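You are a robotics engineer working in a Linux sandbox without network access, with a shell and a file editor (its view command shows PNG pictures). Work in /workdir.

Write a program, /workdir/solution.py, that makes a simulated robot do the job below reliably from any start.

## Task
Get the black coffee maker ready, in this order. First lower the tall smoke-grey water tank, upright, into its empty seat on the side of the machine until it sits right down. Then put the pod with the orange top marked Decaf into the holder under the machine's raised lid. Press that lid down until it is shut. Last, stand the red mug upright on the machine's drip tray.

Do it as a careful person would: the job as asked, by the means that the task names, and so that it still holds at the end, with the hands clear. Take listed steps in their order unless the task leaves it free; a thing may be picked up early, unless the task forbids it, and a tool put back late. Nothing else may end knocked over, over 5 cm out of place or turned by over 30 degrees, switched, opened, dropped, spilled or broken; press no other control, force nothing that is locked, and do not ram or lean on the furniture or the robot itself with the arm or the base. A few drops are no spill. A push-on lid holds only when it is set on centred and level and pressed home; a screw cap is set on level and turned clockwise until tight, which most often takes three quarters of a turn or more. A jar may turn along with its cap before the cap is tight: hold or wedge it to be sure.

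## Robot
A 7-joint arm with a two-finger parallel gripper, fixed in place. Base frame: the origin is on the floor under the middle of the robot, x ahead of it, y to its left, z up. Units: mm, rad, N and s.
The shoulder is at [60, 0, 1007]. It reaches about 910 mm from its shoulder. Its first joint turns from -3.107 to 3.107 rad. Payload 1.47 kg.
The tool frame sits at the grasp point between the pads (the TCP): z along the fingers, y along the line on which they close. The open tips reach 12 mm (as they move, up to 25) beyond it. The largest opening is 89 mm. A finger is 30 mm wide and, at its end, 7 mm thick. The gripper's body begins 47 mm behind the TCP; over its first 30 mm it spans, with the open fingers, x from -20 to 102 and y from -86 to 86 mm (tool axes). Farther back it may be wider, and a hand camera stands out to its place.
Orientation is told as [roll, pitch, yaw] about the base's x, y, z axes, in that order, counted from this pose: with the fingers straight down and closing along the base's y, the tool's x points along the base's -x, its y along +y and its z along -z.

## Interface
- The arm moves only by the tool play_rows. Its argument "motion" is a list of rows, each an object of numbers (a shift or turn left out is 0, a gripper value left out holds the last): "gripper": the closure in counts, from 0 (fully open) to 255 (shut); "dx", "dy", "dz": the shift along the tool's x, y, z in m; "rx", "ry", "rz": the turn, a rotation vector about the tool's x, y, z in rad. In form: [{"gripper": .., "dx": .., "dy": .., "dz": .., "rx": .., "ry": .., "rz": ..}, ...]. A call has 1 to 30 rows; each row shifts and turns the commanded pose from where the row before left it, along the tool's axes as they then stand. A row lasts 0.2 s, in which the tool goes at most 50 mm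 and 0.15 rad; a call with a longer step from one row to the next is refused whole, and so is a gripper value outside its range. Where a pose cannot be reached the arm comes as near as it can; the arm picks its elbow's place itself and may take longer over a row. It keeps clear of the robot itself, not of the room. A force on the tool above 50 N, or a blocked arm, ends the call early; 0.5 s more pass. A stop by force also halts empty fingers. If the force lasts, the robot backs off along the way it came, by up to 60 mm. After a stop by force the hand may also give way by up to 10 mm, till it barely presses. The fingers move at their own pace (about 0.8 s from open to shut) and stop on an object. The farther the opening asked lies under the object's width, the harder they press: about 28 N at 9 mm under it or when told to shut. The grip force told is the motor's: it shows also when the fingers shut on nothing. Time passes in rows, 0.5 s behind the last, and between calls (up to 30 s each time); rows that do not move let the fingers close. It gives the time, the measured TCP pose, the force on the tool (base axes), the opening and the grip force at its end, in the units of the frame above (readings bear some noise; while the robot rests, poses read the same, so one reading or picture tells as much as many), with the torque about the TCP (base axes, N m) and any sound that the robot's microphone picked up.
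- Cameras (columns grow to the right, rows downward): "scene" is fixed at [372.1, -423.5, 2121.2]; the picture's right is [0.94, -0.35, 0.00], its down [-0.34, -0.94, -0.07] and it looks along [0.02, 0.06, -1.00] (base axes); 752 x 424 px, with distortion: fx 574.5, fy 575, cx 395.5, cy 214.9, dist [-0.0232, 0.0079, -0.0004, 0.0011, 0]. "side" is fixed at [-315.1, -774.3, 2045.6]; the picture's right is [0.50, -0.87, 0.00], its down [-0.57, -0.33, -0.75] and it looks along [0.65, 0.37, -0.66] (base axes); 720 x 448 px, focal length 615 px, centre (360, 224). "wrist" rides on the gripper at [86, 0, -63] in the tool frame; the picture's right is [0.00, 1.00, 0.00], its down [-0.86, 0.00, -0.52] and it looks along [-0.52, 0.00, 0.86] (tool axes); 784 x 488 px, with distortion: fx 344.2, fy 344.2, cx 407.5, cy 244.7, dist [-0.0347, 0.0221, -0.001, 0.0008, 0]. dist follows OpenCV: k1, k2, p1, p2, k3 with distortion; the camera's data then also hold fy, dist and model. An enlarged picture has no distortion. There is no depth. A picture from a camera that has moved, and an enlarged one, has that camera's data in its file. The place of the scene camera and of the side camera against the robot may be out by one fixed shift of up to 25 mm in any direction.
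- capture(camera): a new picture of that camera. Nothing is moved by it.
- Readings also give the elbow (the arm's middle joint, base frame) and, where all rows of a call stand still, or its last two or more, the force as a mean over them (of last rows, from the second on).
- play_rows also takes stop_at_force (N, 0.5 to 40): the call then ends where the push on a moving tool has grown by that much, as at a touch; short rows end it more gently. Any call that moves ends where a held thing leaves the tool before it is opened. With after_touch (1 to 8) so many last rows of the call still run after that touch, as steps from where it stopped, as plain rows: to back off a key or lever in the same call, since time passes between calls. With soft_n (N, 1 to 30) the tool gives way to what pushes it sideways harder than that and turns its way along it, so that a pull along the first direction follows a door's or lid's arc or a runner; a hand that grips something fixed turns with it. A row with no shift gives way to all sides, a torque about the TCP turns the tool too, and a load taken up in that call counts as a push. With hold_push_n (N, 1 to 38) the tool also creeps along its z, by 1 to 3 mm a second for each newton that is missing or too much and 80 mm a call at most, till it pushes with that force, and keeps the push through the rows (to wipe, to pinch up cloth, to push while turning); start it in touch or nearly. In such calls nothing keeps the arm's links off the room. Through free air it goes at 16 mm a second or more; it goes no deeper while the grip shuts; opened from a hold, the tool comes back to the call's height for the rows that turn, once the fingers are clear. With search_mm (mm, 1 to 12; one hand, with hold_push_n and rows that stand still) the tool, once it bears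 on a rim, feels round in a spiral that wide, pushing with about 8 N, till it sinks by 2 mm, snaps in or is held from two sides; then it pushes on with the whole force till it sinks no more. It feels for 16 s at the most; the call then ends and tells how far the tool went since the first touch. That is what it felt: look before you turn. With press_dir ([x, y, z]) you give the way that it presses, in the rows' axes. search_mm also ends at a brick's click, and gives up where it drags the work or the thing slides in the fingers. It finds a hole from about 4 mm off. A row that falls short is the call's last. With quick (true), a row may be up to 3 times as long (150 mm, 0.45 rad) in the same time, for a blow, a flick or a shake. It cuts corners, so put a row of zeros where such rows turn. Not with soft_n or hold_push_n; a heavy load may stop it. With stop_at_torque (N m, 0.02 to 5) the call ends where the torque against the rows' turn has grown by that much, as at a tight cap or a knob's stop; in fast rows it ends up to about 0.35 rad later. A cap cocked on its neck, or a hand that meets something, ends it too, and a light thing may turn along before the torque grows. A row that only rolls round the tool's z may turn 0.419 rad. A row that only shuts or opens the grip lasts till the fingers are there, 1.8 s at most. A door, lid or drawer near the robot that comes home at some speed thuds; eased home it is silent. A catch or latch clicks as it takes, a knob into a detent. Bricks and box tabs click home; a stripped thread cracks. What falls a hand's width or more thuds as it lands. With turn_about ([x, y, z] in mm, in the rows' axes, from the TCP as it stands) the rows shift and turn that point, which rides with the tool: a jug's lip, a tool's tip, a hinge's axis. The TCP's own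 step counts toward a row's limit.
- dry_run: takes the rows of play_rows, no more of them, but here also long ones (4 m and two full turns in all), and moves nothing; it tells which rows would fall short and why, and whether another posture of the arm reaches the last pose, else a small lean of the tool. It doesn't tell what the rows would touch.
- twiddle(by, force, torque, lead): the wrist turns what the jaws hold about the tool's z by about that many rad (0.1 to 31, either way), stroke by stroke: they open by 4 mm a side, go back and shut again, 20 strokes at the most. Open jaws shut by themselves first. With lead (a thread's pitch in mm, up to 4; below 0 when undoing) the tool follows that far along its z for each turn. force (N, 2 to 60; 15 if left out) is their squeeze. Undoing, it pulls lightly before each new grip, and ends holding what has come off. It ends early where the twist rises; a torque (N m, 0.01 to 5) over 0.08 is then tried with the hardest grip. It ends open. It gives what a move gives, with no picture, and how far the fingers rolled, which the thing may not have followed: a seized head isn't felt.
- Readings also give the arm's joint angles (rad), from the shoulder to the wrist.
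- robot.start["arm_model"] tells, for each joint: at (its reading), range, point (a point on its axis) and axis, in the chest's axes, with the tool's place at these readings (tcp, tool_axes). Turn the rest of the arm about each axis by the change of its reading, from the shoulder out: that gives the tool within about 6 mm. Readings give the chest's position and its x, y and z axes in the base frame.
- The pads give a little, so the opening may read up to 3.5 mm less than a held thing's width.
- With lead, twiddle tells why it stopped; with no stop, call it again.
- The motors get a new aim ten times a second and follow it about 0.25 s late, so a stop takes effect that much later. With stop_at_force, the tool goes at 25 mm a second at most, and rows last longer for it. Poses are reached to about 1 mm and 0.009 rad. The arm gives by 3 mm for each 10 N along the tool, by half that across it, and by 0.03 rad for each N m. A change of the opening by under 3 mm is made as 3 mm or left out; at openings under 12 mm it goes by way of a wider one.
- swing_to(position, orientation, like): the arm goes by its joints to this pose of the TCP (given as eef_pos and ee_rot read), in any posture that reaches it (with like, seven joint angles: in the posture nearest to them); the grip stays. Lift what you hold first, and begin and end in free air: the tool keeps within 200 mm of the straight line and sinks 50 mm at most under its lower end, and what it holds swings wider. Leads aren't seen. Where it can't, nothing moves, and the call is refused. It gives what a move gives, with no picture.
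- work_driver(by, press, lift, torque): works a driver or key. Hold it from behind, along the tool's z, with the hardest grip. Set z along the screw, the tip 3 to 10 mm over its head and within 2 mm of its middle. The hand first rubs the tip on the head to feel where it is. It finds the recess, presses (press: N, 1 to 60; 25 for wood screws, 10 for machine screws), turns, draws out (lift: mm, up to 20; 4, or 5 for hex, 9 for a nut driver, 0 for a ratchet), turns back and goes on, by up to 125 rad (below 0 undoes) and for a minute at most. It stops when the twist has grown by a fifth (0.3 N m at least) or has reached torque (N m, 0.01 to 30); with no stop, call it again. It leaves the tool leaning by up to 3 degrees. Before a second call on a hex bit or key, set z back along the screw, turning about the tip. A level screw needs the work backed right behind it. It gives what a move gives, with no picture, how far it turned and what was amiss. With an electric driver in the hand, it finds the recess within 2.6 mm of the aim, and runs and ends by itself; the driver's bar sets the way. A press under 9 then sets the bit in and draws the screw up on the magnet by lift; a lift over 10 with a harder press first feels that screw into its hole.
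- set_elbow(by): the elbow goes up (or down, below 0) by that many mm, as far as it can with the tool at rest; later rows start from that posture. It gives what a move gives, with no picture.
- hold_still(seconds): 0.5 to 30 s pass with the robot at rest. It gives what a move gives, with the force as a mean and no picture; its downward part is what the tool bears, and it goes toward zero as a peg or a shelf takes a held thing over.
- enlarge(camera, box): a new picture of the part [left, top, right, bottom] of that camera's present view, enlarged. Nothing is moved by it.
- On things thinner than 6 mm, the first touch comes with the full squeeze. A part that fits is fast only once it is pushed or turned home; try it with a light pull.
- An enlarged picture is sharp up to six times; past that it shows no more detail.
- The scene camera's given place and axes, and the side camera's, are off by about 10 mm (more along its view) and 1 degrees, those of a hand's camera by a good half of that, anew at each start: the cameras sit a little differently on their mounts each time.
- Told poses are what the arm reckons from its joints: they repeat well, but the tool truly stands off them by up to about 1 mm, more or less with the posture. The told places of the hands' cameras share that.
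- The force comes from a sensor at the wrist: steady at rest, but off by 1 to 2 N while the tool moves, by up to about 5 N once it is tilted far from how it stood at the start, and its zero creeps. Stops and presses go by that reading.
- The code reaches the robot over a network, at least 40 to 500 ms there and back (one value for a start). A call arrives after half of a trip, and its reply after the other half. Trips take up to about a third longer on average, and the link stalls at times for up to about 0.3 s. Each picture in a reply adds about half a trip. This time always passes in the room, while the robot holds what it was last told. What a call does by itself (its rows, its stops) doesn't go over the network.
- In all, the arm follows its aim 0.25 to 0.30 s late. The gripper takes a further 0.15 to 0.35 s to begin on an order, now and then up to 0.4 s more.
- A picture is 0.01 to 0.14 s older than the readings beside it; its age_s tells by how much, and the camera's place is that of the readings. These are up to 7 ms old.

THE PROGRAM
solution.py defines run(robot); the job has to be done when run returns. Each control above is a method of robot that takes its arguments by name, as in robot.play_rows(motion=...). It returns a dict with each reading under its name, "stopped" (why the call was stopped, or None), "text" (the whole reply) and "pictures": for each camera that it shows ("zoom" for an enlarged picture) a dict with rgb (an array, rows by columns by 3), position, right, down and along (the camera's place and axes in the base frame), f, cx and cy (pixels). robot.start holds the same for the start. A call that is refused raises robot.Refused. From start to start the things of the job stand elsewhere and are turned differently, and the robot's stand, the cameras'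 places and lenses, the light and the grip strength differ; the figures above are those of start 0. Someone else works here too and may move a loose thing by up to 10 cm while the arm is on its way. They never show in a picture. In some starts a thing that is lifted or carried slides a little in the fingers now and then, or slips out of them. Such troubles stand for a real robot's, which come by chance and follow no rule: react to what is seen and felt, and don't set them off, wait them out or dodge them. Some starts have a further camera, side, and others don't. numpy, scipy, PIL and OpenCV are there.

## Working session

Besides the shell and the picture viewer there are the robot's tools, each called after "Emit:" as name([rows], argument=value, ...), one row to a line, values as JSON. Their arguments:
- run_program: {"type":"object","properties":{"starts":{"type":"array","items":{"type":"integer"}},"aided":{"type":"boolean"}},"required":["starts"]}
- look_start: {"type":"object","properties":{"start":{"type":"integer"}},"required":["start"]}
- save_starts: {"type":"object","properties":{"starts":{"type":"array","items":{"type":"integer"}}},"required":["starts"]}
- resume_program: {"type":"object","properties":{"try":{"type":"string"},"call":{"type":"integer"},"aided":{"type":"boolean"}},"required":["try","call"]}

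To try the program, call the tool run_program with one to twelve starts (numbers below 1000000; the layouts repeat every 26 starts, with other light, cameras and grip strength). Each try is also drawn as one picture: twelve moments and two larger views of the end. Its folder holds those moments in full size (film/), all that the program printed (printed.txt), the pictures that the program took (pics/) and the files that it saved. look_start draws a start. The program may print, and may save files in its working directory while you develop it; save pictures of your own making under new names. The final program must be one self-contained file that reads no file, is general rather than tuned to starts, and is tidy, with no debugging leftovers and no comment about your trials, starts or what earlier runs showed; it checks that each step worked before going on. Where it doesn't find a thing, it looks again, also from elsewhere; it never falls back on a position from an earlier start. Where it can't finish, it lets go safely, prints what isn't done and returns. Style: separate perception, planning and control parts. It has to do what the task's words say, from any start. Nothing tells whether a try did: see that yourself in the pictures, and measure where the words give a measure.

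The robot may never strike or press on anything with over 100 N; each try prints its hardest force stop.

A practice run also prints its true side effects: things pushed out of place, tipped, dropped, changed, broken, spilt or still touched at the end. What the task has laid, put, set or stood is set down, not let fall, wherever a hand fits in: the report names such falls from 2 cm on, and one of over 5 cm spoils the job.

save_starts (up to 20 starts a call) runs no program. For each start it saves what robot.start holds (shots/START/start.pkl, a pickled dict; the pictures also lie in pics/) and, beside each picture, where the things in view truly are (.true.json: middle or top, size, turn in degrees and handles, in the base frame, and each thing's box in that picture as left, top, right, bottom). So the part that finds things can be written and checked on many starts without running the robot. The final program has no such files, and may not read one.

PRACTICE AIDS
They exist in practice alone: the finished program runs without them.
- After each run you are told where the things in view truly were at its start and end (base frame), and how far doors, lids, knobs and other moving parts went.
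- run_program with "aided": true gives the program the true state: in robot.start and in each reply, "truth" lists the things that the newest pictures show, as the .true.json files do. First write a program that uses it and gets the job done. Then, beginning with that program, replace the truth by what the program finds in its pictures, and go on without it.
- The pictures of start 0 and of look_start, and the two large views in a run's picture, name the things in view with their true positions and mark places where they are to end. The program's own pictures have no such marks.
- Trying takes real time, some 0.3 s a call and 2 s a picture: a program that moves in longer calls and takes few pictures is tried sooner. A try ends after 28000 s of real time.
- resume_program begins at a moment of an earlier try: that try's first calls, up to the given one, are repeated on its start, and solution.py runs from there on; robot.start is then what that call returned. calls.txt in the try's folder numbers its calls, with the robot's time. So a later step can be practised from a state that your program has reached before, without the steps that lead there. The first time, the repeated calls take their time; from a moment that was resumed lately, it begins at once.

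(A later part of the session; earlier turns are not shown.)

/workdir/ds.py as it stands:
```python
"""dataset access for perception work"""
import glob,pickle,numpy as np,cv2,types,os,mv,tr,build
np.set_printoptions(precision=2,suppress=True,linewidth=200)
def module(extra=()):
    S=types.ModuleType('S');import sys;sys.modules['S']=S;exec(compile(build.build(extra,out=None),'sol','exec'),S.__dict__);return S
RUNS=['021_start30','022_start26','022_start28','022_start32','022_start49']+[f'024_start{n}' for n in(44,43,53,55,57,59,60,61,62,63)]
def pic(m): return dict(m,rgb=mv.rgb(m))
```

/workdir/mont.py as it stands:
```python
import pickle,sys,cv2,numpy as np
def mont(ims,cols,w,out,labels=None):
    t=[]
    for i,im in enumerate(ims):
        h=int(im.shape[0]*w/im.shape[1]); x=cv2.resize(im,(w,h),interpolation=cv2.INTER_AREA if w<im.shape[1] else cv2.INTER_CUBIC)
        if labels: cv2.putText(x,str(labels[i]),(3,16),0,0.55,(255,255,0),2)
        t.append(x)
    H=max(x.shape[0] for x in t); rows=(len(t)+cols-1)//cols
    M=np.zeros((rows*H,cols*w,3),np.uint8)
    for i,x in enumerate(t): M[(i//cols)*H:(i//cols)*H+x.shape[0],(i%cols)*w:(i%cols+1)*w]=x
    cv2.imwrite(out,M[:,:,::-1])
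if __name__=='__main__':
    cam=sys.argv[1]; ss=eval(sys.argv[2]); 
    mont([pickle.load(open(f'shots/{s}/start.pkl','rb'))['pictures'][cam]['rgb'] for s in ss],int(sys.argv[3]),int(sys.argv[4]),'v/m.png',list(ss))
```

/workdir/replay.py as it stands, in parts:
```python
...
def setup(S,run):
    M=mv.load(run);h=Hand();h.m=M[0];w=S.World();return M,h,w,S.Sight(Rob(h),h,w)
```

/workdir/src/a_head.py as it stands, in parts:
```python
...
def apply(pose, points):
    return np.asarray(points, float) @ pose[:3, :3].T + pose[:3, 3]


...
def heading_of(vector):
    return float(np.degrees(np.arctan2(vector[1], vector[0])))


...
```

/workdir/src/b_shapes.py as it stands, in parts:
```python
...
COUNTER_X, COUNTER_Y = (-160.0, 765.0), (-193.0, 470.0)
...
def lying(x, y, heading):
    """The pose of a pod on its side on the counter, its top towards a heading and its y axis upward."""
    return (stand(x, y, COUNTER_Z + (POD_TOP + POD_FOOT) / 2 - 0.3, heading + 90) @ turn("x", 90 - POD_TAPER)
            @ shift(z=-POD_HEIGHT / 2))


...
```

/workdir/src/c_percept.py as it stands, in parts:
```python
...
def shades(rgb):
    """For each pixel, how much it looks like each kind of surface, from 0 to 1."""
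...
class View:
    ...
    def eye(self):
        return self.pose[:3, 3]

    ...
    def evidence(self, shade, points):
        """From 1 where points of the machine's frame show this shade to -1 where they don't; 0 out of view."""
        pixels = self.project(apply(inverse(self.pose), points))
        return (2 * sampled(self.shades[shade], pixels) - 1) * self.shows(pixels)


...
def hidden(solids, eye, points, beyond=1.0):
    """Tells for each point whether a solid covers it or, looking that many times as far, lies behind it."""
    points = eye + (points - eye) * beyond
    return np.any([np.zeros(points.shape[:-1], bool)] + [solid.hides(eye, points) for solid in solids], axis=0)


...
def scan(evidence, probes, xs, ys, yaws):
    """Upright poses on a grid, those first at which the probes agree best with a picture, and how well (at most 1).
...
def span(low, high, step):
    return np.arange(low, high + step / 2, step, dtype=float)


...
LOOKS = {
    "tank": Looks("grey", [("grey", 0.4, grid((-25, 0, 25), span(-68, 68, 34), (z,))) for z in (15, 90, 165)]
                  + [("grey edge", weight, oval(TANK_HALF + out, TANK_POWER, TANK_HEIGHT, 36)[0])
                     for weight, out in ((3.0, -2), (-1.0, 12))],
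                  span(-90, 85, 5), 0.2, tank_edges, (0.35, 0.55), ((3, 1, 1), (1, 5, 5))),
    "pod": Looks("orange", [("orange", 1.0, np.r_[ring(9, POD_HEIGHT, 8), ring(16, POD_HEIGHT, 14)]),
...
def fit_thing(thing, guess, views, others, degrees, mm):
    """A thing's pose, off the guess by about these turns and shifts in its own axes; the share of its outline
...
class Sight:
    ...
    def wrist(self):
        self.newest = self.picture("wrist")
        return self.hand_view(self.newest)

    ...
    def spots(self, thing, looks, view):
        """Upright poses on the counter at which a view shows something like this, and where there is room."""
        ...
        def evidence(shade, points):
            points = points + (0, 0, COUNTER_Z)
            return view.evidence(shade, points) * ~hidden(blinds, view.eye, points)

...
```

```bash
cd /workdir && cat runs/032_start117/printed.txt; ls runs/032_start117 runs/032_start117/pics | head -80; cat mv.py
```

```text
tank:wall c8 h90 d40 [-109.9  -75.7  915. ]
pod:top c8 h75 d21 [ 264.7 -164.4  915. ]
  pinch [(44.2, 46.4, 17.2), (np.float64(44.9), 50.4, 1.8), (np.float64(44.3), 46.4, 17.2), (np.float64(45.0), 46.4, 3.2), (0, 46.4, 27.7)]
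  squeeze 27.4 46.4
  t 121.5 STOP stopped in row 20: the held thing left the tool; the commanded pose is now the measured one None [   3.  -114.6  987. ] 8.7 [ 0.1 -0.2  0.2]
  squeeze 2.1 8.7
The pod slipped out; looking again.
  t141.6 pic26 update pod None
Stopped: the pod can't be taken where it is. Not done: the pod is not in the holder; the lid is not shut; the mug is not on the drip tray.
runs/032_start117:
calls.txt
film
film.png
meta.pkl
pics
printed.txt
solution.py

runs/032_start117/pics:
000_scene.json
000_scene.png
000_side.json
000_side.png
000_wrist.json
000_wrist.png
001_scene.json
001_scene.png
002_scene.json
002_scene.png
006_wrist.json
006_wrist.png
009_wrist.json
009_wrist.png
013_wrist.json
013_wrist.png
017_wrist.json
017_wrist.png
018_scene.json
018_scene.png
022_wrist.json
022_wrist.png
024_wrist.json
024_wrist.png
029_wrist.json
029_wrist.png
034_wrist.json
034_wrist.png
037_wrist.json
037_wrist.png
039_wrist.json
039_wrist.png
043_wrist.json
043_wrist.png
046_wrist.json
046_wrist.png
048_wrist.json
048_wrist.png
054_wrist.json
054_wrist.png
060_wrist.json
060_wrist.png
061_scene.json
061_scene.png
071_wrist.json
071_wrist.png
073_wrist.json
073_wrist.png
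078_wrist.json
078_wrist.png
082_wrist.json
082_wrist.png
096_wrist.json
096_wrist.png
105_scene.json
105_scene.png
106_scene.json
106_scene.png
113_wrist.json
113_wrist.png
122_wrist.json
122_wrist.png
import pickle,glob,json,sys,cv2,numpy as np
from mont import mont
def load(run):
    d=glob.glob(f'/workdir/runs/{run}')[0];M=pickle.load(open(d+'/meta.pkl','rb'))
    files=sorted(f for f in glob.glob(d+'/pics/*.png') if not f.split('/')[-1].startswith('000'))
    files=files[len(files)-len(M):]
    for m,f in zip(M,files): m['file']=f
    return M
def rgb(m): return cv2.imread(m['file'])[:,:,::-1].copy()
if __name__=='__main__':
    M=load(sys.argv[1]);idx=eval(sys.argv[2]) if len(sys.argv)>2 else range(len(M))
    mont([rgb(M[i]) for i in idx],int(sys.argv[3]) if len(sys.argv)>3 else 6,int(sys.argv[4]) if len(sys.argv)>4 else 300,'v/m.png',[f"{i} {M[i]['tag'][:7]} t{M[i]['t']:.0f}" for i in idx])
```

```bash
cd /workdir && python3 mv.py 032_start117 "range(20,28)" 3 520; sed -n 80,125p runs/032_start117/calls.txt | cut -c1-150
```

```text
80 121.5 s play_rows
81 122.4 s play_rows
82 124.4 s play_rows
83 125.7 s play_rows
84 129.2 s play_rows
85 132.5 s play_rows
86 132.7 s capture
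87 133.5 s capture
88 136.1 s play_rows
89 137.9 s swing_to
90 139.8 s swing_to
91 140.7 s play_rows
92 141.6 s play_rows
93 141.9 s capture
94 144.1 s play_rows
95 145.9 s swing_to
96 147.4 s swing_to
97 149.1 s swing_to
98 150.7 s swing_to
99 151.7 s play_rows
100 152.6 s play_rows
101 152.8 s capture
```

View /workdir/v/m.png

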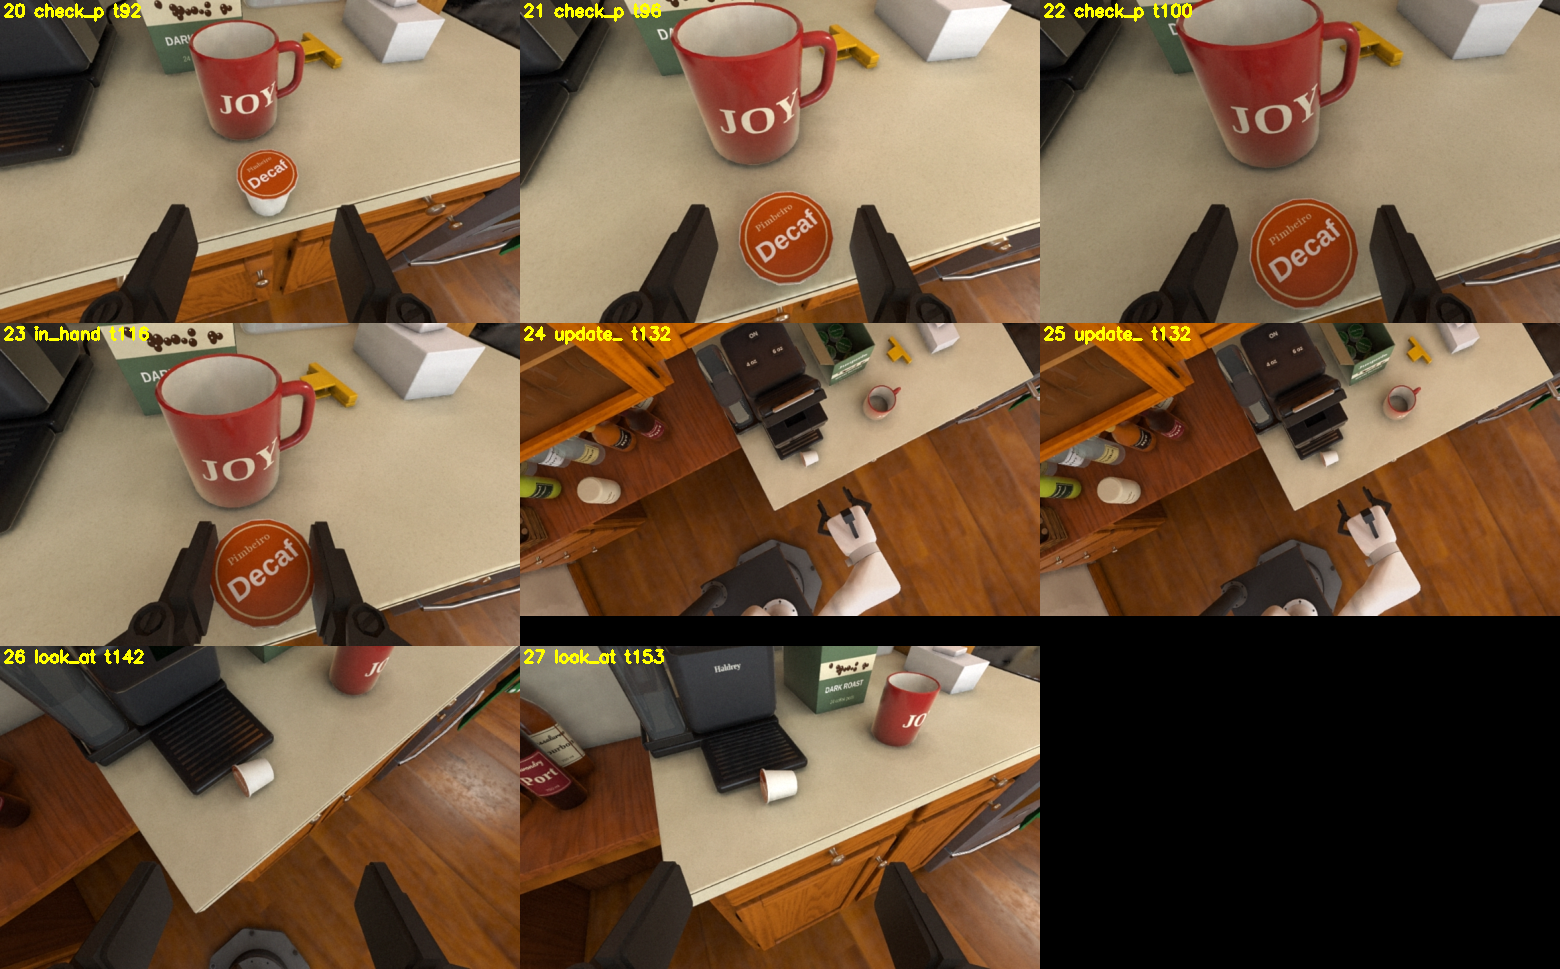

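```bash
cd /workdir && sed -n 1,330p src/c_percept.py
```

```text
# ======================================================================================================
# Perception
# ======================================================================================================

COUNTER_COLOUR = np.float32([200, 182, 145])


def ramp(values, zero, one):
    return np.clip((values - zero) / (one - zero), 0, 1)


def hue_saturation_value(rgb):
    hue, saturation, value = cv2.split(cv2.cvtColor(rgb, cv2.COLOR_RGB2HSV))
    return wrap(hue), saturation, value


def balanced(rgb):
    """The picture with the colour cast and brightness taken out that show on the counter."""
    hue, saturation, value = hue_saturation_value(cv2.blur(rgb, (5, 5)))
    beige = (hue > 28) & (hue < 75) & (saturation > 0.12) & (saturation < 0.42) & (value > 110) & (value < 245)
    if beige.mean() < 0.03:
        return rgb
    lit = beige & (value > np.median(value[beige]))
    return rgb * np.clip(COUNTER_COLOUR / np.median(rgb[lit], axis=0), 0.8, 1.3)


def shades(rgb):
    """For each pixel, how much it looks like each kind of surface, from 0 to 1."""
    rgb = cv2.GaussianBlur(rgb, (0, 0), 0.7)
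    (red, green, blue), (hue, saturation, value) = cv2.split(rgb), hue_saturation_value(rgb)
    chroma = saturation * value
    grey = ramp(value, 28, 45) * ramp(value, 165, 135) * ramp(chroma, 48, 28)
    orange = ramp(np.abs(hue - 19), 10, 6) * ramp(saturation, 0.5, 0.7) * ramp(value, 60, 90)
    white = ramp(saturation, 0.22, 0.15) * ramp(value, 95, 125)
    contrast = cv2.morphologyEx(rgb, cv2.MORPH_GRADIENT, np.ones((5, 5))).max(2)
    return {
        "black": ramp(value, 95, 60) * ramp(chroma, 45, 28),
        "beige": ramp(value, 80, 120) * ramp(saturation, 0.5, 0.4) * ramp(saturation, 0.1, 0.18),
        "grey": grey,
        "grey edge": ramp(contrast, 10, 35) * cv2.dilate(grey, np.ones((5, 5))),
        "orange": orange,
        "white": white,
        "white or orange": np.maximum(white, orange),
        "red": ramp(red - green - 1.7 * np.abs(green - blue), 0, 35),
    }


class Camera:
    """What is known of a camera: the robot's base as it sees it, and how it sits against its told place
    (a small turn in rad and a shift, in its own axes), which may be off by about the spread."""

    def __init__(self, degrees, across, along):
        self.base = np.eye(4)
        self.error = np.zeros(6)
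        self.spread = np.r_[np.radians([degrees] * 3), across, across, along]


class View:
    """A picture without distortion. For the hand's camera, the tool's pose in the robot's frame goes with it."""

    def __init__(self, picture, camera, tool=None, opening=None):
        self.matrix = np.array([[picture["f"], 0, picture["cx"] - 0.5],
                                [0, picture.get("fy", picture["f"]), picture["cy"] - 0.5], [0, 0, 1]])
        lens = np.array(picture.get("dist", np.zeros(5)), float)
        self.rgb = balanced(cv2.undistort(np.float32(picture["rgb"]), self.matrix, lens))
        self.shades = shades(self.rgb)
        self.told = shift(*picture["position"])
        axes = np.transpose([picture["right"], picture["down"], picture["along"]])
        self.told[:3, :3] = Rotation.from_matrix(axes).as_matrix()
        self.camera, self.tool, self.opening = camera, tool, opening

    @property
    def pose(self):
        return self.camera.base @ self.told @ twist(self.camera.error)

    @property
    def eye(self):
        return self.pose[:3, 3]

    @property
    def fingers(self):
        if self.tool is None:
            return []
        return [part.grown(1).moved(self.camera.base @ self.tool) for part in finger_solids(self.opening)]

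    def project(self, points):
        """The pixels for points in the camera's frame; those behind it land outside the picture."""
        pixels = points @ self.matrix.T
        return np.where(pixels[..., 2:] > 30, pixels[..., :2] / np.maximum(pixels[..., 2:], 30), -1e4)

    def shows(self, pixels, border=4):
        return ((pixels > border) & (pixels < np.subtract(self.rgb.shape[1::-1], border + 1))).all(-1)

    def evidence(self, shade, points):
        """From 1 where points of the machine's frame show this shade to -1 where they don't; 0 out of view."""
        pixels = self.project(apply(inverse(self.pose), points))
        return (2 * sampled(self.shades[shade], pixels) - 1) * self.shows(pixels)


def sampled(image, pixels):
    return cv2.remap(image, np.float32(pixels), None, cv2.INTER_LINEAR, borderMode=cv2.BORDER_REPLICATE)


@dataclass
class Edges:
    """Points on a shape's outline, with the direction along the outline and the one out of the shape."""
    points: np.ndarray
    along: np.ndarray
    outward: np.ndarray

    def __getitem__(self, chosen):
        return Edges(self.points[chosen], self.along[chosen], self.outward[chosen])

    def moved(self, pose):
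        return Edges(apply(pose, self.points), self.along @ pose[:3, :3].T, self.outward @ pose[:3, :3].T)


def joined(parts):
    return Edges(*(np.concatenate([np.empty((0, 3))] + [getattr(part, name) for part in parts])
                   for name in ("points", "along", "outward")))


def flanks(half, radius, eye):
    """Where lines from an eye in the plane graze a rectangle with rounded corners, and the normals there."""
    corners = grid((1, -1), (1, -1)) * np.subtract(half, radius)
    if np.hypot(*np.maximum(np.abs(eye) - corners[0], 0)) < radius + 1:
        return
    ways = (corners - eye) @ (1, 1j)
    for side in (1, -1):
        grazing = ways * np.exp(side * 1j * np.arcsin(radius / np.abs(ways)))
        best = np.argmax(side * np.angle(grazing / -(eye @ (1, 1j))))
        normal = side * 1j * grazing[best] / abs(grazing[best])
        yield corners[best] + radius * np.array([normal.real, normal.imag]), (normal.real, normal.imag)


def straight_edges(solid, eye, axis, trim, step):
    """The parts of a rounded box's outline that run along one of its axes."""
    across = [(axis + 1) % 3, (axis + 2) % 3]
    length = solid.half[axis] - trim
    spots = np.linspace(-length, length, int(2 * length / step) + 1) if length > step / 2 else np.zeros(1)
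    parts = []
    for point, normal in flanks(solid.half[across], solid.radius, apply(inverse(solid.pose), eye)[across]):
        part = Edges(*np.zeros((3, len(spots), 3)))
        part.points[:, axis], part.points[:, across] = spots, point
        part.along[:, axis], part.outward[:, across] = 1, normal
        parts.append(part)
    return joined(parts).moved(solid.pose)


def hidden(solids, eye, points, beyond=1.0):
    """Tells for each point whether a solid covers it or, looking that many times as far, lies behind it."""
    points = eye + (points - eye) * beyond
    return np.any([np.zeros(points.shape[:-1], bool)] + [solid.hides(eye, points) for solid in solids], axis=0)


def silhouette(solids, others, eye, step):
    """The part of their outline that rounded boxes show against anything but each other and the others."""
    parts = []
    for solid in solids:
        edges = joined([straight_edges(solid, eye, axis, solid.radius + 1.5, step) for axis in range(3)])
        rest = [other for other in solids + others if other is not solid]
        parts.append(edges[~hidden(rest, eye, edges.points + 0.4 * step * edges.outward, beyond=3)])
    return joined(parts)


@dataclass
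class Outline:
    """Edges that a view should show, with this shade on their inner side. For any values of the unknowns,
    frame gives the pose of the edges' frame in the camera's."""
    view: View
    edges: Edges
    shade: str
    frame: callable

    def pixels(self, values, aside=0.0):
        return self.view.project(apply(self.frame(values), self.edges.points + aside))

    def probe(self, values, spread, offsets):
        """For each point in the picture: the strength of an edge at each offset (pixels) across the outline,
        and how far the point goes that way for each unknown's spread."""
        pixels = self.pixels(values)
        along = unit(self.pixels(values, self.edges.along) - pixels)
        across = along[:, ::-1] * (1, -1)
        across *= np.sign(((self.pixels(values, self.edges.outward) - pixels) * across).sum(1, keepdims=True))
        slopes = np.transpose([((self.pixels(values + 0.01 * step) - pixels) * across).sum(1) / 0.01
                               for step in np.diag(spread)])
        seen = self.view.shows(pixels)
        if not seen.any():
            return np.empty((0, len(offsets))), slopes[seen]
        spots = (pixels[:, None] + offsets[:, None] * across[:, None])[seen]

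        def strip(image, out):
            return np.mean([sampled(image, spots + (out * across + side * along)[seen, None]) for side in (-1, 1)], 0)

        step = np.linalg.norm(strip(self.view.rgb, 1) - strip(self.view.rgb, -1), axis=2)
        peak = (step >= np.roll(step, 1, 1)) & (step > np.roll(step, -1, 1)) & self.view.shows(spots)
        shade = self.view.shades[self.shade]
        contrast = ramp(step / (30 + strip(self.view.rgb, 0).mean(2)), 0.04, 0.2)
        return peak * contrast * strip(shade, -2) * (1 - 0.7 * strip(shade, 2.5)), slopes[seen]


def probed(outlines, values, spread, reach):
    """Offsets up to the reach (pixels), and what Outline.probe gives for all the outlines together."""
    offsets = span(-reach, reach, 0.5)
    probes = [part.probe(values, spread, offsets) for part in outlines(values) if len(part.edges.points)]
    return offsets, *map(np.concatenate, zip((np.empty((0, len(offsets))), np.empty((0, len(values)))), *probes))


def seek(outlines, values, spread, reach):
    """Tries many values of the unknowns, scattered by about the spread, for those at which the most of the
    outlines lies on edges. outlines(values) gives the outlines."""
    offsets, strengths, slopes = probed(outlines, values, spread, reach)
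    if not len(slopes):
        return values
    rng, moves = np.random.default_rng(0), np.zeros((1, len(values)))
    for scale in (1, 0.3, 0.1):
        blur = max(scale * reach / 14, 0.8)
        table = np.minimum(strengths @ np.exp(-0.5 * ((offsets - offsets[:, None]) / blur) ** 2), 1)
        table[:, [0, -1]] = 0
        moves = np.r_[moves, moves[rng.integers(len(moves), size=2500)] + rng.normal(0, scale, (2500, len(values)))]
        columns = np.clip(2 * (moves @ slopes.T + reach) + 0.5, 0, len(offsets) - 1).astype(int)
        scores = table[np.arange(len(table)), columns].mean(1) - 0.004 * (moves ** 2).sum(1)
        moves = moves[np.argsort(-scores)[:12]]
    return values + moves[0] * spread


def fit(outlines, values, likely, spread, reaches):
    """The nearby values of the unknowns at which the outlines lie best on edges, the share of their points that
    then do, and the number of these. The unknowns are off the likely values by about the spread. Edges are
    sought in rounds, each with its reach (pixels)."""
    for reach in reaches:
        offsets, strengths, slopes = probed(outlines, values, spread, reach)
        move, drift = np.zeros(len(values)), (values - likely) / spread.clip(1e-6)
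        for blur in np.geomspace(reach / 2, 0.8, 10):
            pulls = strengths * np.exp(-0.5 * ((offsets - (slopes @ move)[:, None]) / blur) ** 2)
            found = pulls.sum(1)
            weights = found / (found + 0.2) / (1 + blur) ** 2
            targets = pulls @ offsets / np.maximum(found, 1e-9)
            move = np.linalg.solve(slopes.T * weights @ slopes + np.eye(len(move)), slopes.T * weights @ targets - drift)
        values = values + move * spread
    count = int((found > 0.15).sum())
    return values, count / max(len(found), 1), count


def scan(evidence, probes, xs, ys, yaws):
    """Upright poses on a grid, those first at which the probes agree best with a picture, and how well (at most 1).
    A probe is (shade, weight, points on one level); evidence(shade, points) tells what the picture shows."""
    step = xs[1] - xs[0]
    pad = int(max(np.hypot(*points[:, :2].T).max() for _, _, points in probes) / step) + 2
    x, y = np.meshgrid(*(axis[0] + step * np.arange(-pad, len(axis) + pad) for axis in (xs, ys)), indexing="ij")
    scores = np.zeros((len(yaws), len(xs), len(ys)), np.float32)
    for shade, weight, points in probes:
        layer = np.float32(evidence(shade, np.dstack([x, y, np.full(x.shape, points[0, 2])])) * weight / len(points))
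        for score, yaw in zip(scores, yaws):
            for i, j in np.round(apply(turn("z", yaw), points)[:, :2] / step).astype(int) + pad:
                score += layer[i:i + len(xs), j:j + len(ys)]
    while True:
        k, i, j = np.unravel_index(scores.argmax(), scores.shape)
        yield stand(xs[i], ys[j], 0, yaws[k]), scores.max() / sum(abs(weight) for _, weight, _ in probes)
        scores[:, np.hypot(xs[:, None] - xs[i], ys - ys[j]) < 25] = -np.inf


def span(low, high, step):
    return np.arange(low, high + step / 2, step, dtype=float)


MACHINE_PROBES = [
    ("black", 1.0, grid(span(-66, 66, 33), span(-56, 56, 28), (925,))),
    ("black", 0.5, grid(span(-150, 60, 42), span(75, 235, 40), (925,))),
    ("black", 1.0, grid(span(-66, 66, 33), span(-48, 48, 32), (1145,))),
    ("black", 1.0, grid(span(-66, 66, 33), span(80, 230, 30), (1195,))),
    ("beige", 1.0, np.r_[grid((90, 115), span(-100, 50, 25), (COUNTER_Z,)),
                         grid(span(-60, 60, 20), (-80, -105), (COUNTER_Z,))]),
    ("beige", 1.0, grid(span(-50, 450, 50), (-180, -140), (COUNTER_Z,))),
    ("beige", -1.0, np.r_[grid(span(-150, 450, 50), (-225,), (COUNTER_Z,)),
                          grid((-180,), span(-180, 180, 40), (COUNTER_Z,))]),
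]


def machine_outlines(view, others, values):
    """The outlines of the machine and of its lid. The unknowns are the camera's error, a shift and turn of
    the robot's base, and the lid's angle."""
    def frame(values):
        return inverse(stand(values[6], values[7], 0, values[8]) @ view.camera.base @ view.told @ twist(values[:6]))

    eye, lid = inverse(frame(values))[:3, 3], lid_solids(values[9])
    step = np.linalg.norm(eye - LID_HINGE[:3, 3]) / 80
    body, cover = (edges[~hidden(others + view.fingers, eye, edges.points)]
                   for edges in (silhouette(MACHINE, lid, eye, step), silhouette(lid, MACHINE, eye, step)))
    return [Outline(view, body, "black", frame),
            Outline(view, cover.moved(inverse(lid_pose(values[9]))), "black",
                    lambda values: frame(values) @ lid_pose(values[9]))]


def finger_outlines(view, values):
    """The outline of the fingertips. The first six unknowns are the camera's error."""
    def frame(values):
        return inverse(view.told @ twist(values[:6])) @ view.tool

    parts = finger_solids(view.opening)
    edges = silhouette(without(parts, "root"), [], inverse(frame(values))[:3, 3], 1.0)
    x, _, z = edges.points.T
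    return [Outline(view, edges[z > np.where(x > 0, -3, -20)], "black", frame)]


def level_edges(half, power, z, step, inner=False):
    points, normals = oval(half, power, z, int(np.pi * np.sum(half) / step) + 8)
    return Edges(points, np.cross((0, 0, 1), normals), -normals if inner else normals)


def vessel_edges(half, power, height, eye, step):
    """For an upright vessel: its rim's far side and near side, the near side of its foot, and its two flanks."""
    rim, foot = (level_edges(half, power, z, step) for z in (height, 0))
    near = ((eye - rim.points) * rim.outward).sum(1) > 0
    grazed = foot[near != np.roll(near, 1)]
    grazed.along = np.cross(grazed.outward, grazed.along)
    sides = joined([grazed.moved(shift(z=z)) for z in np.arange(10, height - 10, 2 * step)])
    return rim[~near], rim[near], foot[near], sides


def tank_edges(eye, step):
    far, near, foot, sides = vessel_edges(TANK_HALF, TANK_POWER, TANK_HEIGHT, eye, step)
    return joined([far, near[::2], foot[::2], sides, level_edges(TANK_INSIDE, TANK_POWER, TANK_HEIGHT, 2 * step, True)])


def pod_edges(eye, step):
    return level_edges((POD_TOP, POD_TOP), 2, POD_HEIGHT, step)


def cup_edges(eye, step):
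```

```bash
cd /workdir && sed -n 330,601p src/c_percept.py; cat replay.py q2.py q1.py
```

```text
def cup_edges(eye, step):
    """The outline of the pod's whole tapering cup."""
    foot, top = (level_edges((radius, radius), 2, z, step) for radius, z in ((POD_FOOT, 0), (POD_TOP, POD_HEIGHT)))
    facing = ((eye - top.points) * (top.outward - (0, 0, np.tan(np.radians(POD_TAPER))))).sum(1) > 0
    near = ((eye - foot.points) * (foot.outward - (0, 0, np.tan(np.radians(POD_TAPER))))).sum(1) > 0
    grazed = top[facing != np.roll(facing, 1)]
    grazed.along = unit(grazed.outward * (POD_TOP - POD_FOOT) + (0, 0, POD_HEIGHT))
    sides = [replace(grazed, points=grazed.points - down * grazed.along) for down in np.arange(3, POD_HEIGHT, step)]
    edges = joined([top[facing != (eye[2] > POD_HEIGHT)], foot[near != (eye[2] < 0)], *sides])
    return replace(edges, outward=unit(edges.points - (0, 0, POD_HEIGHT / 2)))


def mug_edges(eye, step):
    """The red body's outline, and where its rim meets the white inside."""
    far, _, _, sides = vessel_edges((MUG_RADIUS, MUG_RADIUS), 2, MUG_HEIGHT, eye, step)
    return joined([far, sides, level_edges((MUG_INSIDE, MUG_INSIDE), 2, MUG_HEIGHT, step, True)])


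@dataclass(frozen=True)
class Looks:
    """How a thing shows in pictures: its shade, probes and yaws to scan for it with, its edges as seen from
    an eye, the shares of these that have to show where it is expected and elsewhere, and the play that it
    has in the fingers (turns and shifts)."""
    shade: str
    probes: list
    yaws: np.ndarray
    least_score: float
    edges: callable
    shares: tuple
    play: tuple


LOOKS = {
    "tank": Looks("grey", [("grey", 0.4, grid((-25, 0, 25), span(-68, 68, 34), (z,))) for z in (15, 90, 165)]
                  + [("grey edge", weight, oval(TANK_HALF + out, TANK_POWER, TANK_HEIGHT, 36)[0])
                     for weight, out in ((3.0, -2), (-1.0, 12))],
                  span(-90, 85, 5), 0.2, tank_edges, (0.35, 0.55), ((3, 1, 1), (1, 5, 5))),
    "pod": Looks("orange", [("orange", 1.0, np.r_[ring(9, POD_HEIGHT, 8), ring(16, POD_HEIGHT, 14)]),
                            ("orange", -1.0, ring(29, POD_HEIGHT, 20))],
                 np.zeros(1), 0.3, pod_edges, (0.4, 0.6), ((5, 5, 0), (3, 3, 4))),
    "lying pod": Looks("white or orange", [("white or orange", 1.0, np.r_[ring(6, 20, 6), ring(14, 20, 12)]),
                                           ("white", -1.0, ring(42, 20, 24))],
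                       np.zeros(1), 0.45, cup_edges, (0.45, 0.6), None),
    "mug": Looks("red", [("red", 1.0, ring(MUG_RADIUS - 1.5, MUG_HEIGHT, 40)), ("red", -1.0, ring(29, MUG_HEIGHT, 20))],
                 np.zeros(1), 0.2, mug_edges, (0.3, 0.36), ((3, 3, 0), (3, 3, 4))),
}


def looks_of(thing, pose):
    return LOOKS["lying pod" if is_lying(thing, pose) else thing.name]


def thing_outlines(thing, pose, views, others, values):
    """A thing's outlines in these views. The unknowns are its turn and shift off a pose, about its top."""
    looks, outlines = looks_of(thing, pose), []
    for view in views:
        def frame(values, camera=inverse(view.pose)):
            return camera @ nudged(thing, pose, values)

        eye = inverse(frame(values))[:3, 3]
        edges = looks.edges(eye, 4 * np.linalg.norm(eye - (0, 0, thing.height)) / view.matrix[0, 0])
        covered = hidden(others + view.fingers, view.eye, apply(nudged(thing, pose, values), edges.points))
        outlines.append(Outline(view, edges[~covered], looks.shade, frame))
    return outlines


def nudged(thing, pose, values):
    return pose @ shift(z=thing.height) @ twist(values) @ shift(z=-thing.height)


def fit_thing(thing, guess, views, others, degrees, mm):
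    """A thing's pose, off the guess by about these turns and shifts in its own axes; the share of its outline
    that is then seen, and the number of points on that."""
    def outlines(values):
        return thing_outlines(thing, guess, views, others, values)

    spread = np.r_[np.radians(degrees), mm]
    top = apply(guess, (0, 0, thing.height))
    reach = np.ceil(2.5 * max(mm) * max(view.matrix[0, 0] / np.linalg.norm(view.eye - top) for view in views))
    values = seek(outlines, np.zeros(6), spread, np.clip(reach, 8, 60))
    values = seek(outlines, values, spread / 4, np.clip(reach // 4, 4, 15))
    values, share, count = fit(outlines, values, 0, spread, (4, 3))
    return nudged(thing, guess, values), share, count


def handle_yaw(pose, views, others, before):
    """The yaw at which a mug's handle shows red beside its body or else may be hidden, and whether that is sure:
    because it shows, or because it is hidden where it was before."""
    yaws = span(-180, 178, 2)
    bend = np.radians(span(15, 165, 7.5))
    handle = np.c_[MUG_RADIUS + 30 * np.sin(bend), 0 * bend, np.mean(HANDLE_Z) + 27 * np.cos(bend)]
    points = np.array([apply(stand(*pose[:3, 3], yaw), handle) for yaw in yaws])
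    evidence = np.hstack([view.evidence("red", points) * ~hidden(others + view.fingers, view.eye, points)
                          * (line_gaps(view.eye, points, pose, MUG_HEIGHT) > MUG_RADIUS + 3) for view in views])
    blurs = [np.exp(-0.5 * (wrap(yaws - yaws[:, None]) / width) ** 2) for width in (3, 20)]
    sharp, wide = (evidence.sum(1) / (np.abs(evidence).sum(1) + 5) @ blur / blur.sum(0) for blur in blurs)
    if sharp.max() > 0.15:
        return yaws[sharp.argmax()], True
    if before is not None and sharp[np.abs(wrap(yaws - yaw_of(before))).argmin()] > -0.2:
        return yaw_of(before), True
    return yaws[wide.argmax()], False


def line_gaps(eye, points, pose, height):
    """How near lines from an eye through points come to the upright axis of a pose, between its foot and a height."""
    eye, points = apply(inverse(pose), eye), apply(inverse(pose), points)
    ways = points - eye
    nearest = -(ways[..., :2] @ eye[:2]) / (ways[..., :2] ** 2).sum(-1)
    levels = np.sort([(z - eye[2]) / ways[..., 2] for z in (0, height)], axis=0)
    return np.linalg.norm(eye[:2] + ways[..., :2] * np.clip(nearest, *levels)[..., None], axis=-1)


class Sight:
    """Takes the pictures, and keeps what they show of the machine and the things in the world."""

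    def __init__(self, robot, hand, world):
        self.robot, self.hand, self.world = robot, hand, world
        self.cameras = {"wrist": Camera(0.4, 3, 8), "scene": Camera(1, 15, 25), "side": Camera(1, 15, 25)}
        self.newest, self.brightest = None, 0

    def picture(self, camera):
        return self.robot.capture(camera=camera)["pictures"][camera]

    def above(self):
        return View(self.picture("scene"), self.cameras["scene"])

    def wrist(self):
        self.newest = self.picture("wrist")
        return self.hand_view(self.newest)

    def hand_view(self, picture):
        return View(picture, self.cameras["wrist"], inverse(self.hand.base) @ self.hand.tool, self.hand.width)

    # The machine

    def machine_roughly(self):
        """The robot's base in the machine's frame, as a fixed camera sees it."""
        for name in ("scene", "side", "scene"):
            if name not in self.robot.start["pictures"]:
                continue
            view = View(self.picture(name), self.cameras[name])
            room = span(-900, 900, 10)
            pose, score = next(scan(view.evidence, MACHINE_PROBES, room, room, span(0, 355, 5)))
            if score > 0.5:
                view.camera.base = inverse(pose)
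                self.register([view], (12, 12, 3, 0), 20)
                for camera in self.cameras.values():
                    camera.base = view.camera.base
                return view.camera.base
        raise Failed("the coffee maker is nowhere to be seen")

    def machine_closely(self, views):
        """The robot's base as these pictures from the hand show it, or None. The open fingers, which stay dark in
        all of them, tell how the camera sits."""
        camera = self.cameras["wrist"]
        self.brightest = np.maximum(self.brightest, self.newest["rgb"])
        fingers = self.hand_view(dict(self.newest, rgb=self.brightest))
        camera.error = np.zeros(6)
        for spread, reach in [(camera.spread * (0, 0, 0, 1.3, 1.3, 1.3), 45), (camera.spread / 3, 12)]:
            camera.error = seek(lambda values: finger_outlines(fingers, values), camera.error, spread, reach)
        share = self.register(views, (25, 25, 2.5, 5), 60, fingers)
        if share > 0.42:
            return camera.base
        camera.base = self.hand.base
        return None

    def register(self, views, doubt, reach, fingers=None):
        """Fits a camera's place and the lid's angle to the machine's outline, and gives the share of it that is seen.
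        The doubt is that of the base's shift and turn and of the lid."""
        camera, things = views[0].camera, self.world.things()

        def outlines(values):
            return [part for view in views for part in machine_outlines(view, things, values)]

        values = likely = np.r_[camera.error, 0, 0, 0, self.world.lid]
        values = seek(outlines, values, np.r_[np.zeros(6), doubt], reach)
        values = seek(outlines, values, np.r_[np.zeros(6), doubt] / 4, reach / 4)
        values, share, _ = fit(lambda values: outlines(values) + (finger_outlines(fingers, values) if fingers else []),
                               values, np.r_[np.zeros(9), likely[9]], np.r_[camera.spread, 30, 30, 3, doubt[3]], (6, 3))
        camera.error, self.world.lid = values[:6], values[9]
        camera.base = stand(values[6], values[7], 0, values[8]) @ camera.base
        return share

    def lid_angle(self, view):
        """The angle at which the lid's outline shows best."""
        def seen(angle):
            outline = machine_outlines(view, self.world.things(), np.r_[view.camera.error, 0, 0, 0, angle])[1:]
            _, strengths, _ = probed(lambda _: outline, np.r_[view.camera.error, 0, 0, 0, angle], np.ones(10), 2.5)
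            return (strengths.max(1) - 0.25).sum()

        return max(span(0, LID_WIDEST, 1.25), key=seen)

    # The loose things

    def blinds(self, thing):
        """All that may hide a thing."""
        return MACHINE + lid_solids(self.world.lid) + self.world.things(but=thing)

    def fitted(self, thing, guess, views, expected):
        """The pose near a guess at which a thing fits the views best, and how well; None if too little of it shows."""
        yaw = 4 * (thing is TANK)
        degrees, mm = (1.5, 1.5, yaw), (4, 4, 3)
        if on_counter(thing, guess):
            guess = resting(thing, guess)
            degrees, mm = ((0, 9, 0), (6, 0, 5)) if is_lying(thing, guess) else ((0, 0, yaw), (7, 7, 0))
        pose, share, count = fit_thing(thing, guess, views, self.blinds(thing), degrees, mm)
        enough = share >= looks_of(thing, guess).shares[0 if expected else 1] and count >= 10
        return (pose, share * count) if enough else (None, 0)

    def measure(self, thing, guess, views):
        return self.fitted(thing, guess, views, True)[0]

    def spots(self, thing, looks, view):
        """Upright poses on the counter at which a view shows something like this, and where there is room."""
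        blinds, fixed = self.blinds(thing) + view.fingers, without(MACHINE + KITCHEN, "counter")

        def evidence(shade, points):
            points = points + (0, 0, COUNTER_Z)
            return view.evidence(shade, points) * ~hidden(blinds, view.eye, points)

        places = scan(evidence, looks.probes, span(*COUNTER_X, 4), span(COUNTER_Y[0], 120, 4), looks.yaws)
        return [raised(pose, COUNTER_Z) for pose, score in itertools.islice(places, 12) if score > looks.least_score
                and room_round(placed(raised(pose, COUNTER_Z + 10)[None], balls(thing.skin, 0)), fixed)[0] > -8]

    def find(self, thing, views):
        """Seeks a thing at its home and all over the counter; the pod, if it stands nowhere, on its side too."""
        fits = [self.fitted(thing, guess, [view], False)
                for view in views for guess in self.spots(thing, LOOKS[thing.name], view) + [thing.home]]
        if thing is POD and all(pose is None for pose, _ in fits):
            fits += [self.fitted(POD, lying(*spot[:2, 3], heading), [view], False) for view in views
                     for spot in self.spots(POD, LOOKS["lying pod"], view)[:2] for heading in range(0, 360, 20)]
        return max(fits, key=lambda entry: entry[1])[0]

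    def keep(self, thing, pose, views):
        """Puts a pose into the world. False if the views leave it open where the mug's handle is."""
        sure = True
        if thing is MUG:
            yaw, sure = handle_yaw(pose, views, self.blinds(MUG), self.world.poses.get(MUG.name))
            pose = pose @ turn("z", yaw - yaw_of(pose))
        self.world.poses[thing.name] = pose
        return sure

    def update_from_above(self, things):
        """Takes from the ceiling camera the poses of those things that were unknown or have been moved."""
        view = self.above()
        for thing in things:
            pose, known = self.find(thing, [view]), self.world.poses.get(thing.name)
            if pose is not None and on_counter(thing, pose) and (known is None or gap(known, pose)[0] > 25):
                self.keep(thing, pose, [view])

    def update(self, thing, views):
        """Measures a thing in pictures from the hand's camera, or seeks it there. False if they don't show it."""
        known = self.world.poses.get(thing.name)
        pose = None if known is None else self.fitted(thing, known, views, False)[0]
        if pose is None:
            pose = self.find(thing, views)
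        return pose is not None and self.keep(thing, pose, views)

    def in_hand(self, thing, guess):
        """The pose of a held thing, or None if it isn't seen. It is taken to have slid, or to lean too, only where
        that fits the picture clearly better."""
        view, blinds = self.wrist(), self.blinds(thing)
        top = thing.skin[thing.skin[:, 2] == thing.height]
        if hidden(blinds, view.eye, apply(guess, top)).mean() > 0.2:
            return None
        degrees, mm = np.array(LOOKS[thing.name].play)
        fits = [(fit_thing(thing, guess, [view], blinds, degrees * lean, mm * slide), favour)
                for lean, slide, favour in [(0.1, 0.2, 1.1), (0.1, 1, 1.06), (1, 1, 1)]]
        (pose, share, count), _ = max(fits, key=lambda entry: entry[0][2] * entry[1])
        return pose if share >= LOOKS[thing.name].shares[0] and count >= 40 else None


import ds,mv,numpy as np,types
class Hand:
    base=np.eye(4)
    @property
    def tool(s): return s.base@s.m['tool']
    @property
    def width(s): return s.m['w']
class Rob:
    def __init__(s,hand): s.hand=hand;s.start=dict(pictures=dict(scene=0))
    def capture(s,camera): assert s.hand.m['cam']==camera;return dict(pictures={camera:ds.pic(s.hand.m)})
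def setup(S,run):
    M=mv.load(run);h=Hand();h.m=M[0];w=S.World();return M,h,w,S.Sight(Rob(h),h,w)
import sys,time,ds,numpy as np,fake
S=ds.module(['fstub.py'])
for n,x,y,h in [(12,280,-158,162),(7,-88,-110,100),(20,121,-154,122),(22,142,-95,121),(21,193,-161,119),(8,199,-74,-34),(15,89,-50,-22),(13,172,-124,143),(2,34,-121,43),(16,140,-109,167)]:
    f=fake.Fake(S,n);m=S.inverse(f.M);P=S.lying(x,y,h);P[:2,3]=x,y
    w=S.World(dict(tank=S.SEAT,mug=m@f.P['mug'],pod=P),62);pl=S.Planner(f.marm,w)
    G=list(S.pod_grasps(False));G=[g for g in G if abs(S.heading_of(g.tool[:,2])+90)<1]
    print(n,x,y,h,'sh',f.marm.shoulder.round(),'mug',w.poses['mug'][:2,3].round(),[(round(S.dip_of(g.tool[:,2])),int(f.marm.reaches(P@g.tool)),round(pl.hand_room(S.POD,g,P))) for g in G],'usable',[(round(S.dip_of(g.tool[:,2])),round(c,1)) for g,c in pl.usable(S.POD,G,P)])
import sys,time,ds,numpy as np,fake
S=ds.module(['fstub.py'])
rng=np.random.default_rng(int(sys.argv[1]));tally={}
for k in range(int(sys.argv[2])):
    n=int(rng.integers(26));f=fake.Fake(S,n);m=S.inverse(f.M)
    while 1:
        P=S.lying(rng.uniform(-140,280),rng.uniform(-170,-40),rng.uniform(-180,180))
        w=S.World(dict(tank=S.SEAT,mug=m@f.P['mug']),62)
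        if S.room_round(S.placed(P[None],S.balls(S.POD.skin,0)),S.without(w.solids(),'counter'))[0]>3: break
    w.poses['pod']=P;pl=S.Planner(f.marm,w);out=[];t=time.time()
    import io,contextlib
    for i in range(4):
        with contextlib.redirect_stdout(io.StringIO()): b=pl.transfer(S.POD,f.q)
        if b is None: out.append('NONE');break
        g=b.route[0]@b.grasp.tool;out.append(f'{b.thing.name}{"" if b.final else "*"} c{b.cost:.0f} d{S.dip_of(g[:,2]):.0f} ph{S.heading_of(b.grasp.tool[:,2]):.0f}')
        if b.final: break
        w.poses[b.thing.name]=b.route[-1]
    key=out[-1]=='NONE' and 'none' or len(out);tally[key]=tally.get(key,0)+1
    if len(out)>1 or key=='none': print(n,P[:2,3].round(),round(S.heading_of(P[:,2])),out,round(time.time()-t,1))
print(tally)
```

```bash
cd /workdir && cat > r1.py <<'E'
import ds,mv,numpy as np,replay
np.set_printoptions(precision=2,suppress=True,linewidth=200)
S=ds.module()
M,h,w,s=replay.setup(S,'032_start117')
for i in (26,27):
    m=M[i];h.m=m;h.base=m['base'];s.cameras['wrist'].base=m['base'];s.cameras['wrist'].error=m['err'];w.poses=dict(m['W']);w.lid=m['lid']
    v=s.wrist()
    print(i,w.poses.get('pod',np.eye(4))[:3,3])
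    blinds=s.blinds(S.POD)+v.fingers
    def ev(shade,p):
        p=p+(0,0,S.COUNTER_Z);return v.evidence(shade,p)*~S.hidden(blinds,v.eye,p)
    L=S.LOOKS['lying pod']
    import itertools
    for p,sc in itertools.islice(S.scan(ev,L.probes,S.span(*S.COUNTER_X,4),S.span(S.COUNTER_Y[0],120,4),L.yaws),4): print('  spot',p[:2,3],round(sc,2))
    print(' spots',[p[:2,3] for p in s.spots(S.POD,L,v)])
    for sp in s.spots(S.POD,L,v)[:1]:
        for hd in range(0,360,20):
            p,sh,c=S.fit_thing(S.POD,S.lying(*sp[:2,3],hd),[v],s.blinds(S.POD),(0,9,0),(6,0,5))
            if sh>.4: print('   ',hd,S.apply(p,(0,0,22)),round(S.heading_of(p[:,2])),round(sh,2),c)
    import cv2;cv2.imwrite(f'v/sh{i}.png',np.hstack([v.rgb[:,:,::-1].clip(0,255),np.dstack([v.shades['white or orange']*255]*3)]))
E
OMP_NUM_THREADS=1 python3 r1.py
```

```text
26 [   5.25 -132.8   930.81]
  spot [  16. -105.] 0.95
  spot [-160.  -13.] 0.65
  spot [-160.   15.] 0.62
  spot [-160.  -41.] 0.59
 spots [array([  16., -105.]), array([-160.,  -13.]), array([-160.,   15.]), array([-160.,  -41.]), array([-160.,   43.])]
    80 [ 14.91 -93.32 936.63] 81 0.4 25
    100 [ 13.46 -93.33 936.73] 89 0.5 31
    160 [  7.07 -98.08 936.55] 170 0.55 37
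    180 [  7.15 -98.2  936.27] 171 0.52 35
    260 [ 15.34 -87.03 932.33] -97 0.42 27
    280 [ 10.73 -86.87 932.16] -88 0.55 37
27 [   5.25 -132.8   930.81]
  spot [   8. -105.] 0.99
  spot [-160.  -89.] 0.67
  spot [-160.  -61.] 0.64
  spot [-160.  -33.] 0.6
 spots [array([   8., -105.]), array([-160.,  -89.]), array([-160.,  -61.]), array([-160.,  -33.]), array([696., 103.]), array([ 24., -85.]), array([-160.,   -5.])]
    0 [  9.86 -97.79 935.23] -10 0.45 28
    20 [  8.46 -97.15 935.41] -6 0.43 27
    60 [   5.01 -112.71  933.74] 65 0.43 27
    100 [ 13.75 -91.19 936.82] 93 0.42 25
    140 [ 14.26 -99.31 934.78] 162 0.41 26
    160 [  6.87 -97.51 935.49] 172 0.72 46
    180 [  6.98 -97.22 935.1 ] 173 0.72 46
    200 [  7.24 -96.82 934.64] 175 0.74 49
    300 [  3.28 -95.8  933.41] -58 0.45 30
    320 [  4.79 -95.12 933.64] -48 0.48 32
    340 [ 10.97 -96.64 934.94] -16 0.4 25[ WARN:0@1.020] global loadsave.cpp:1063 imwrite_ Unsupported depth image for selected encoder is fallbacked to CV_8U.
```

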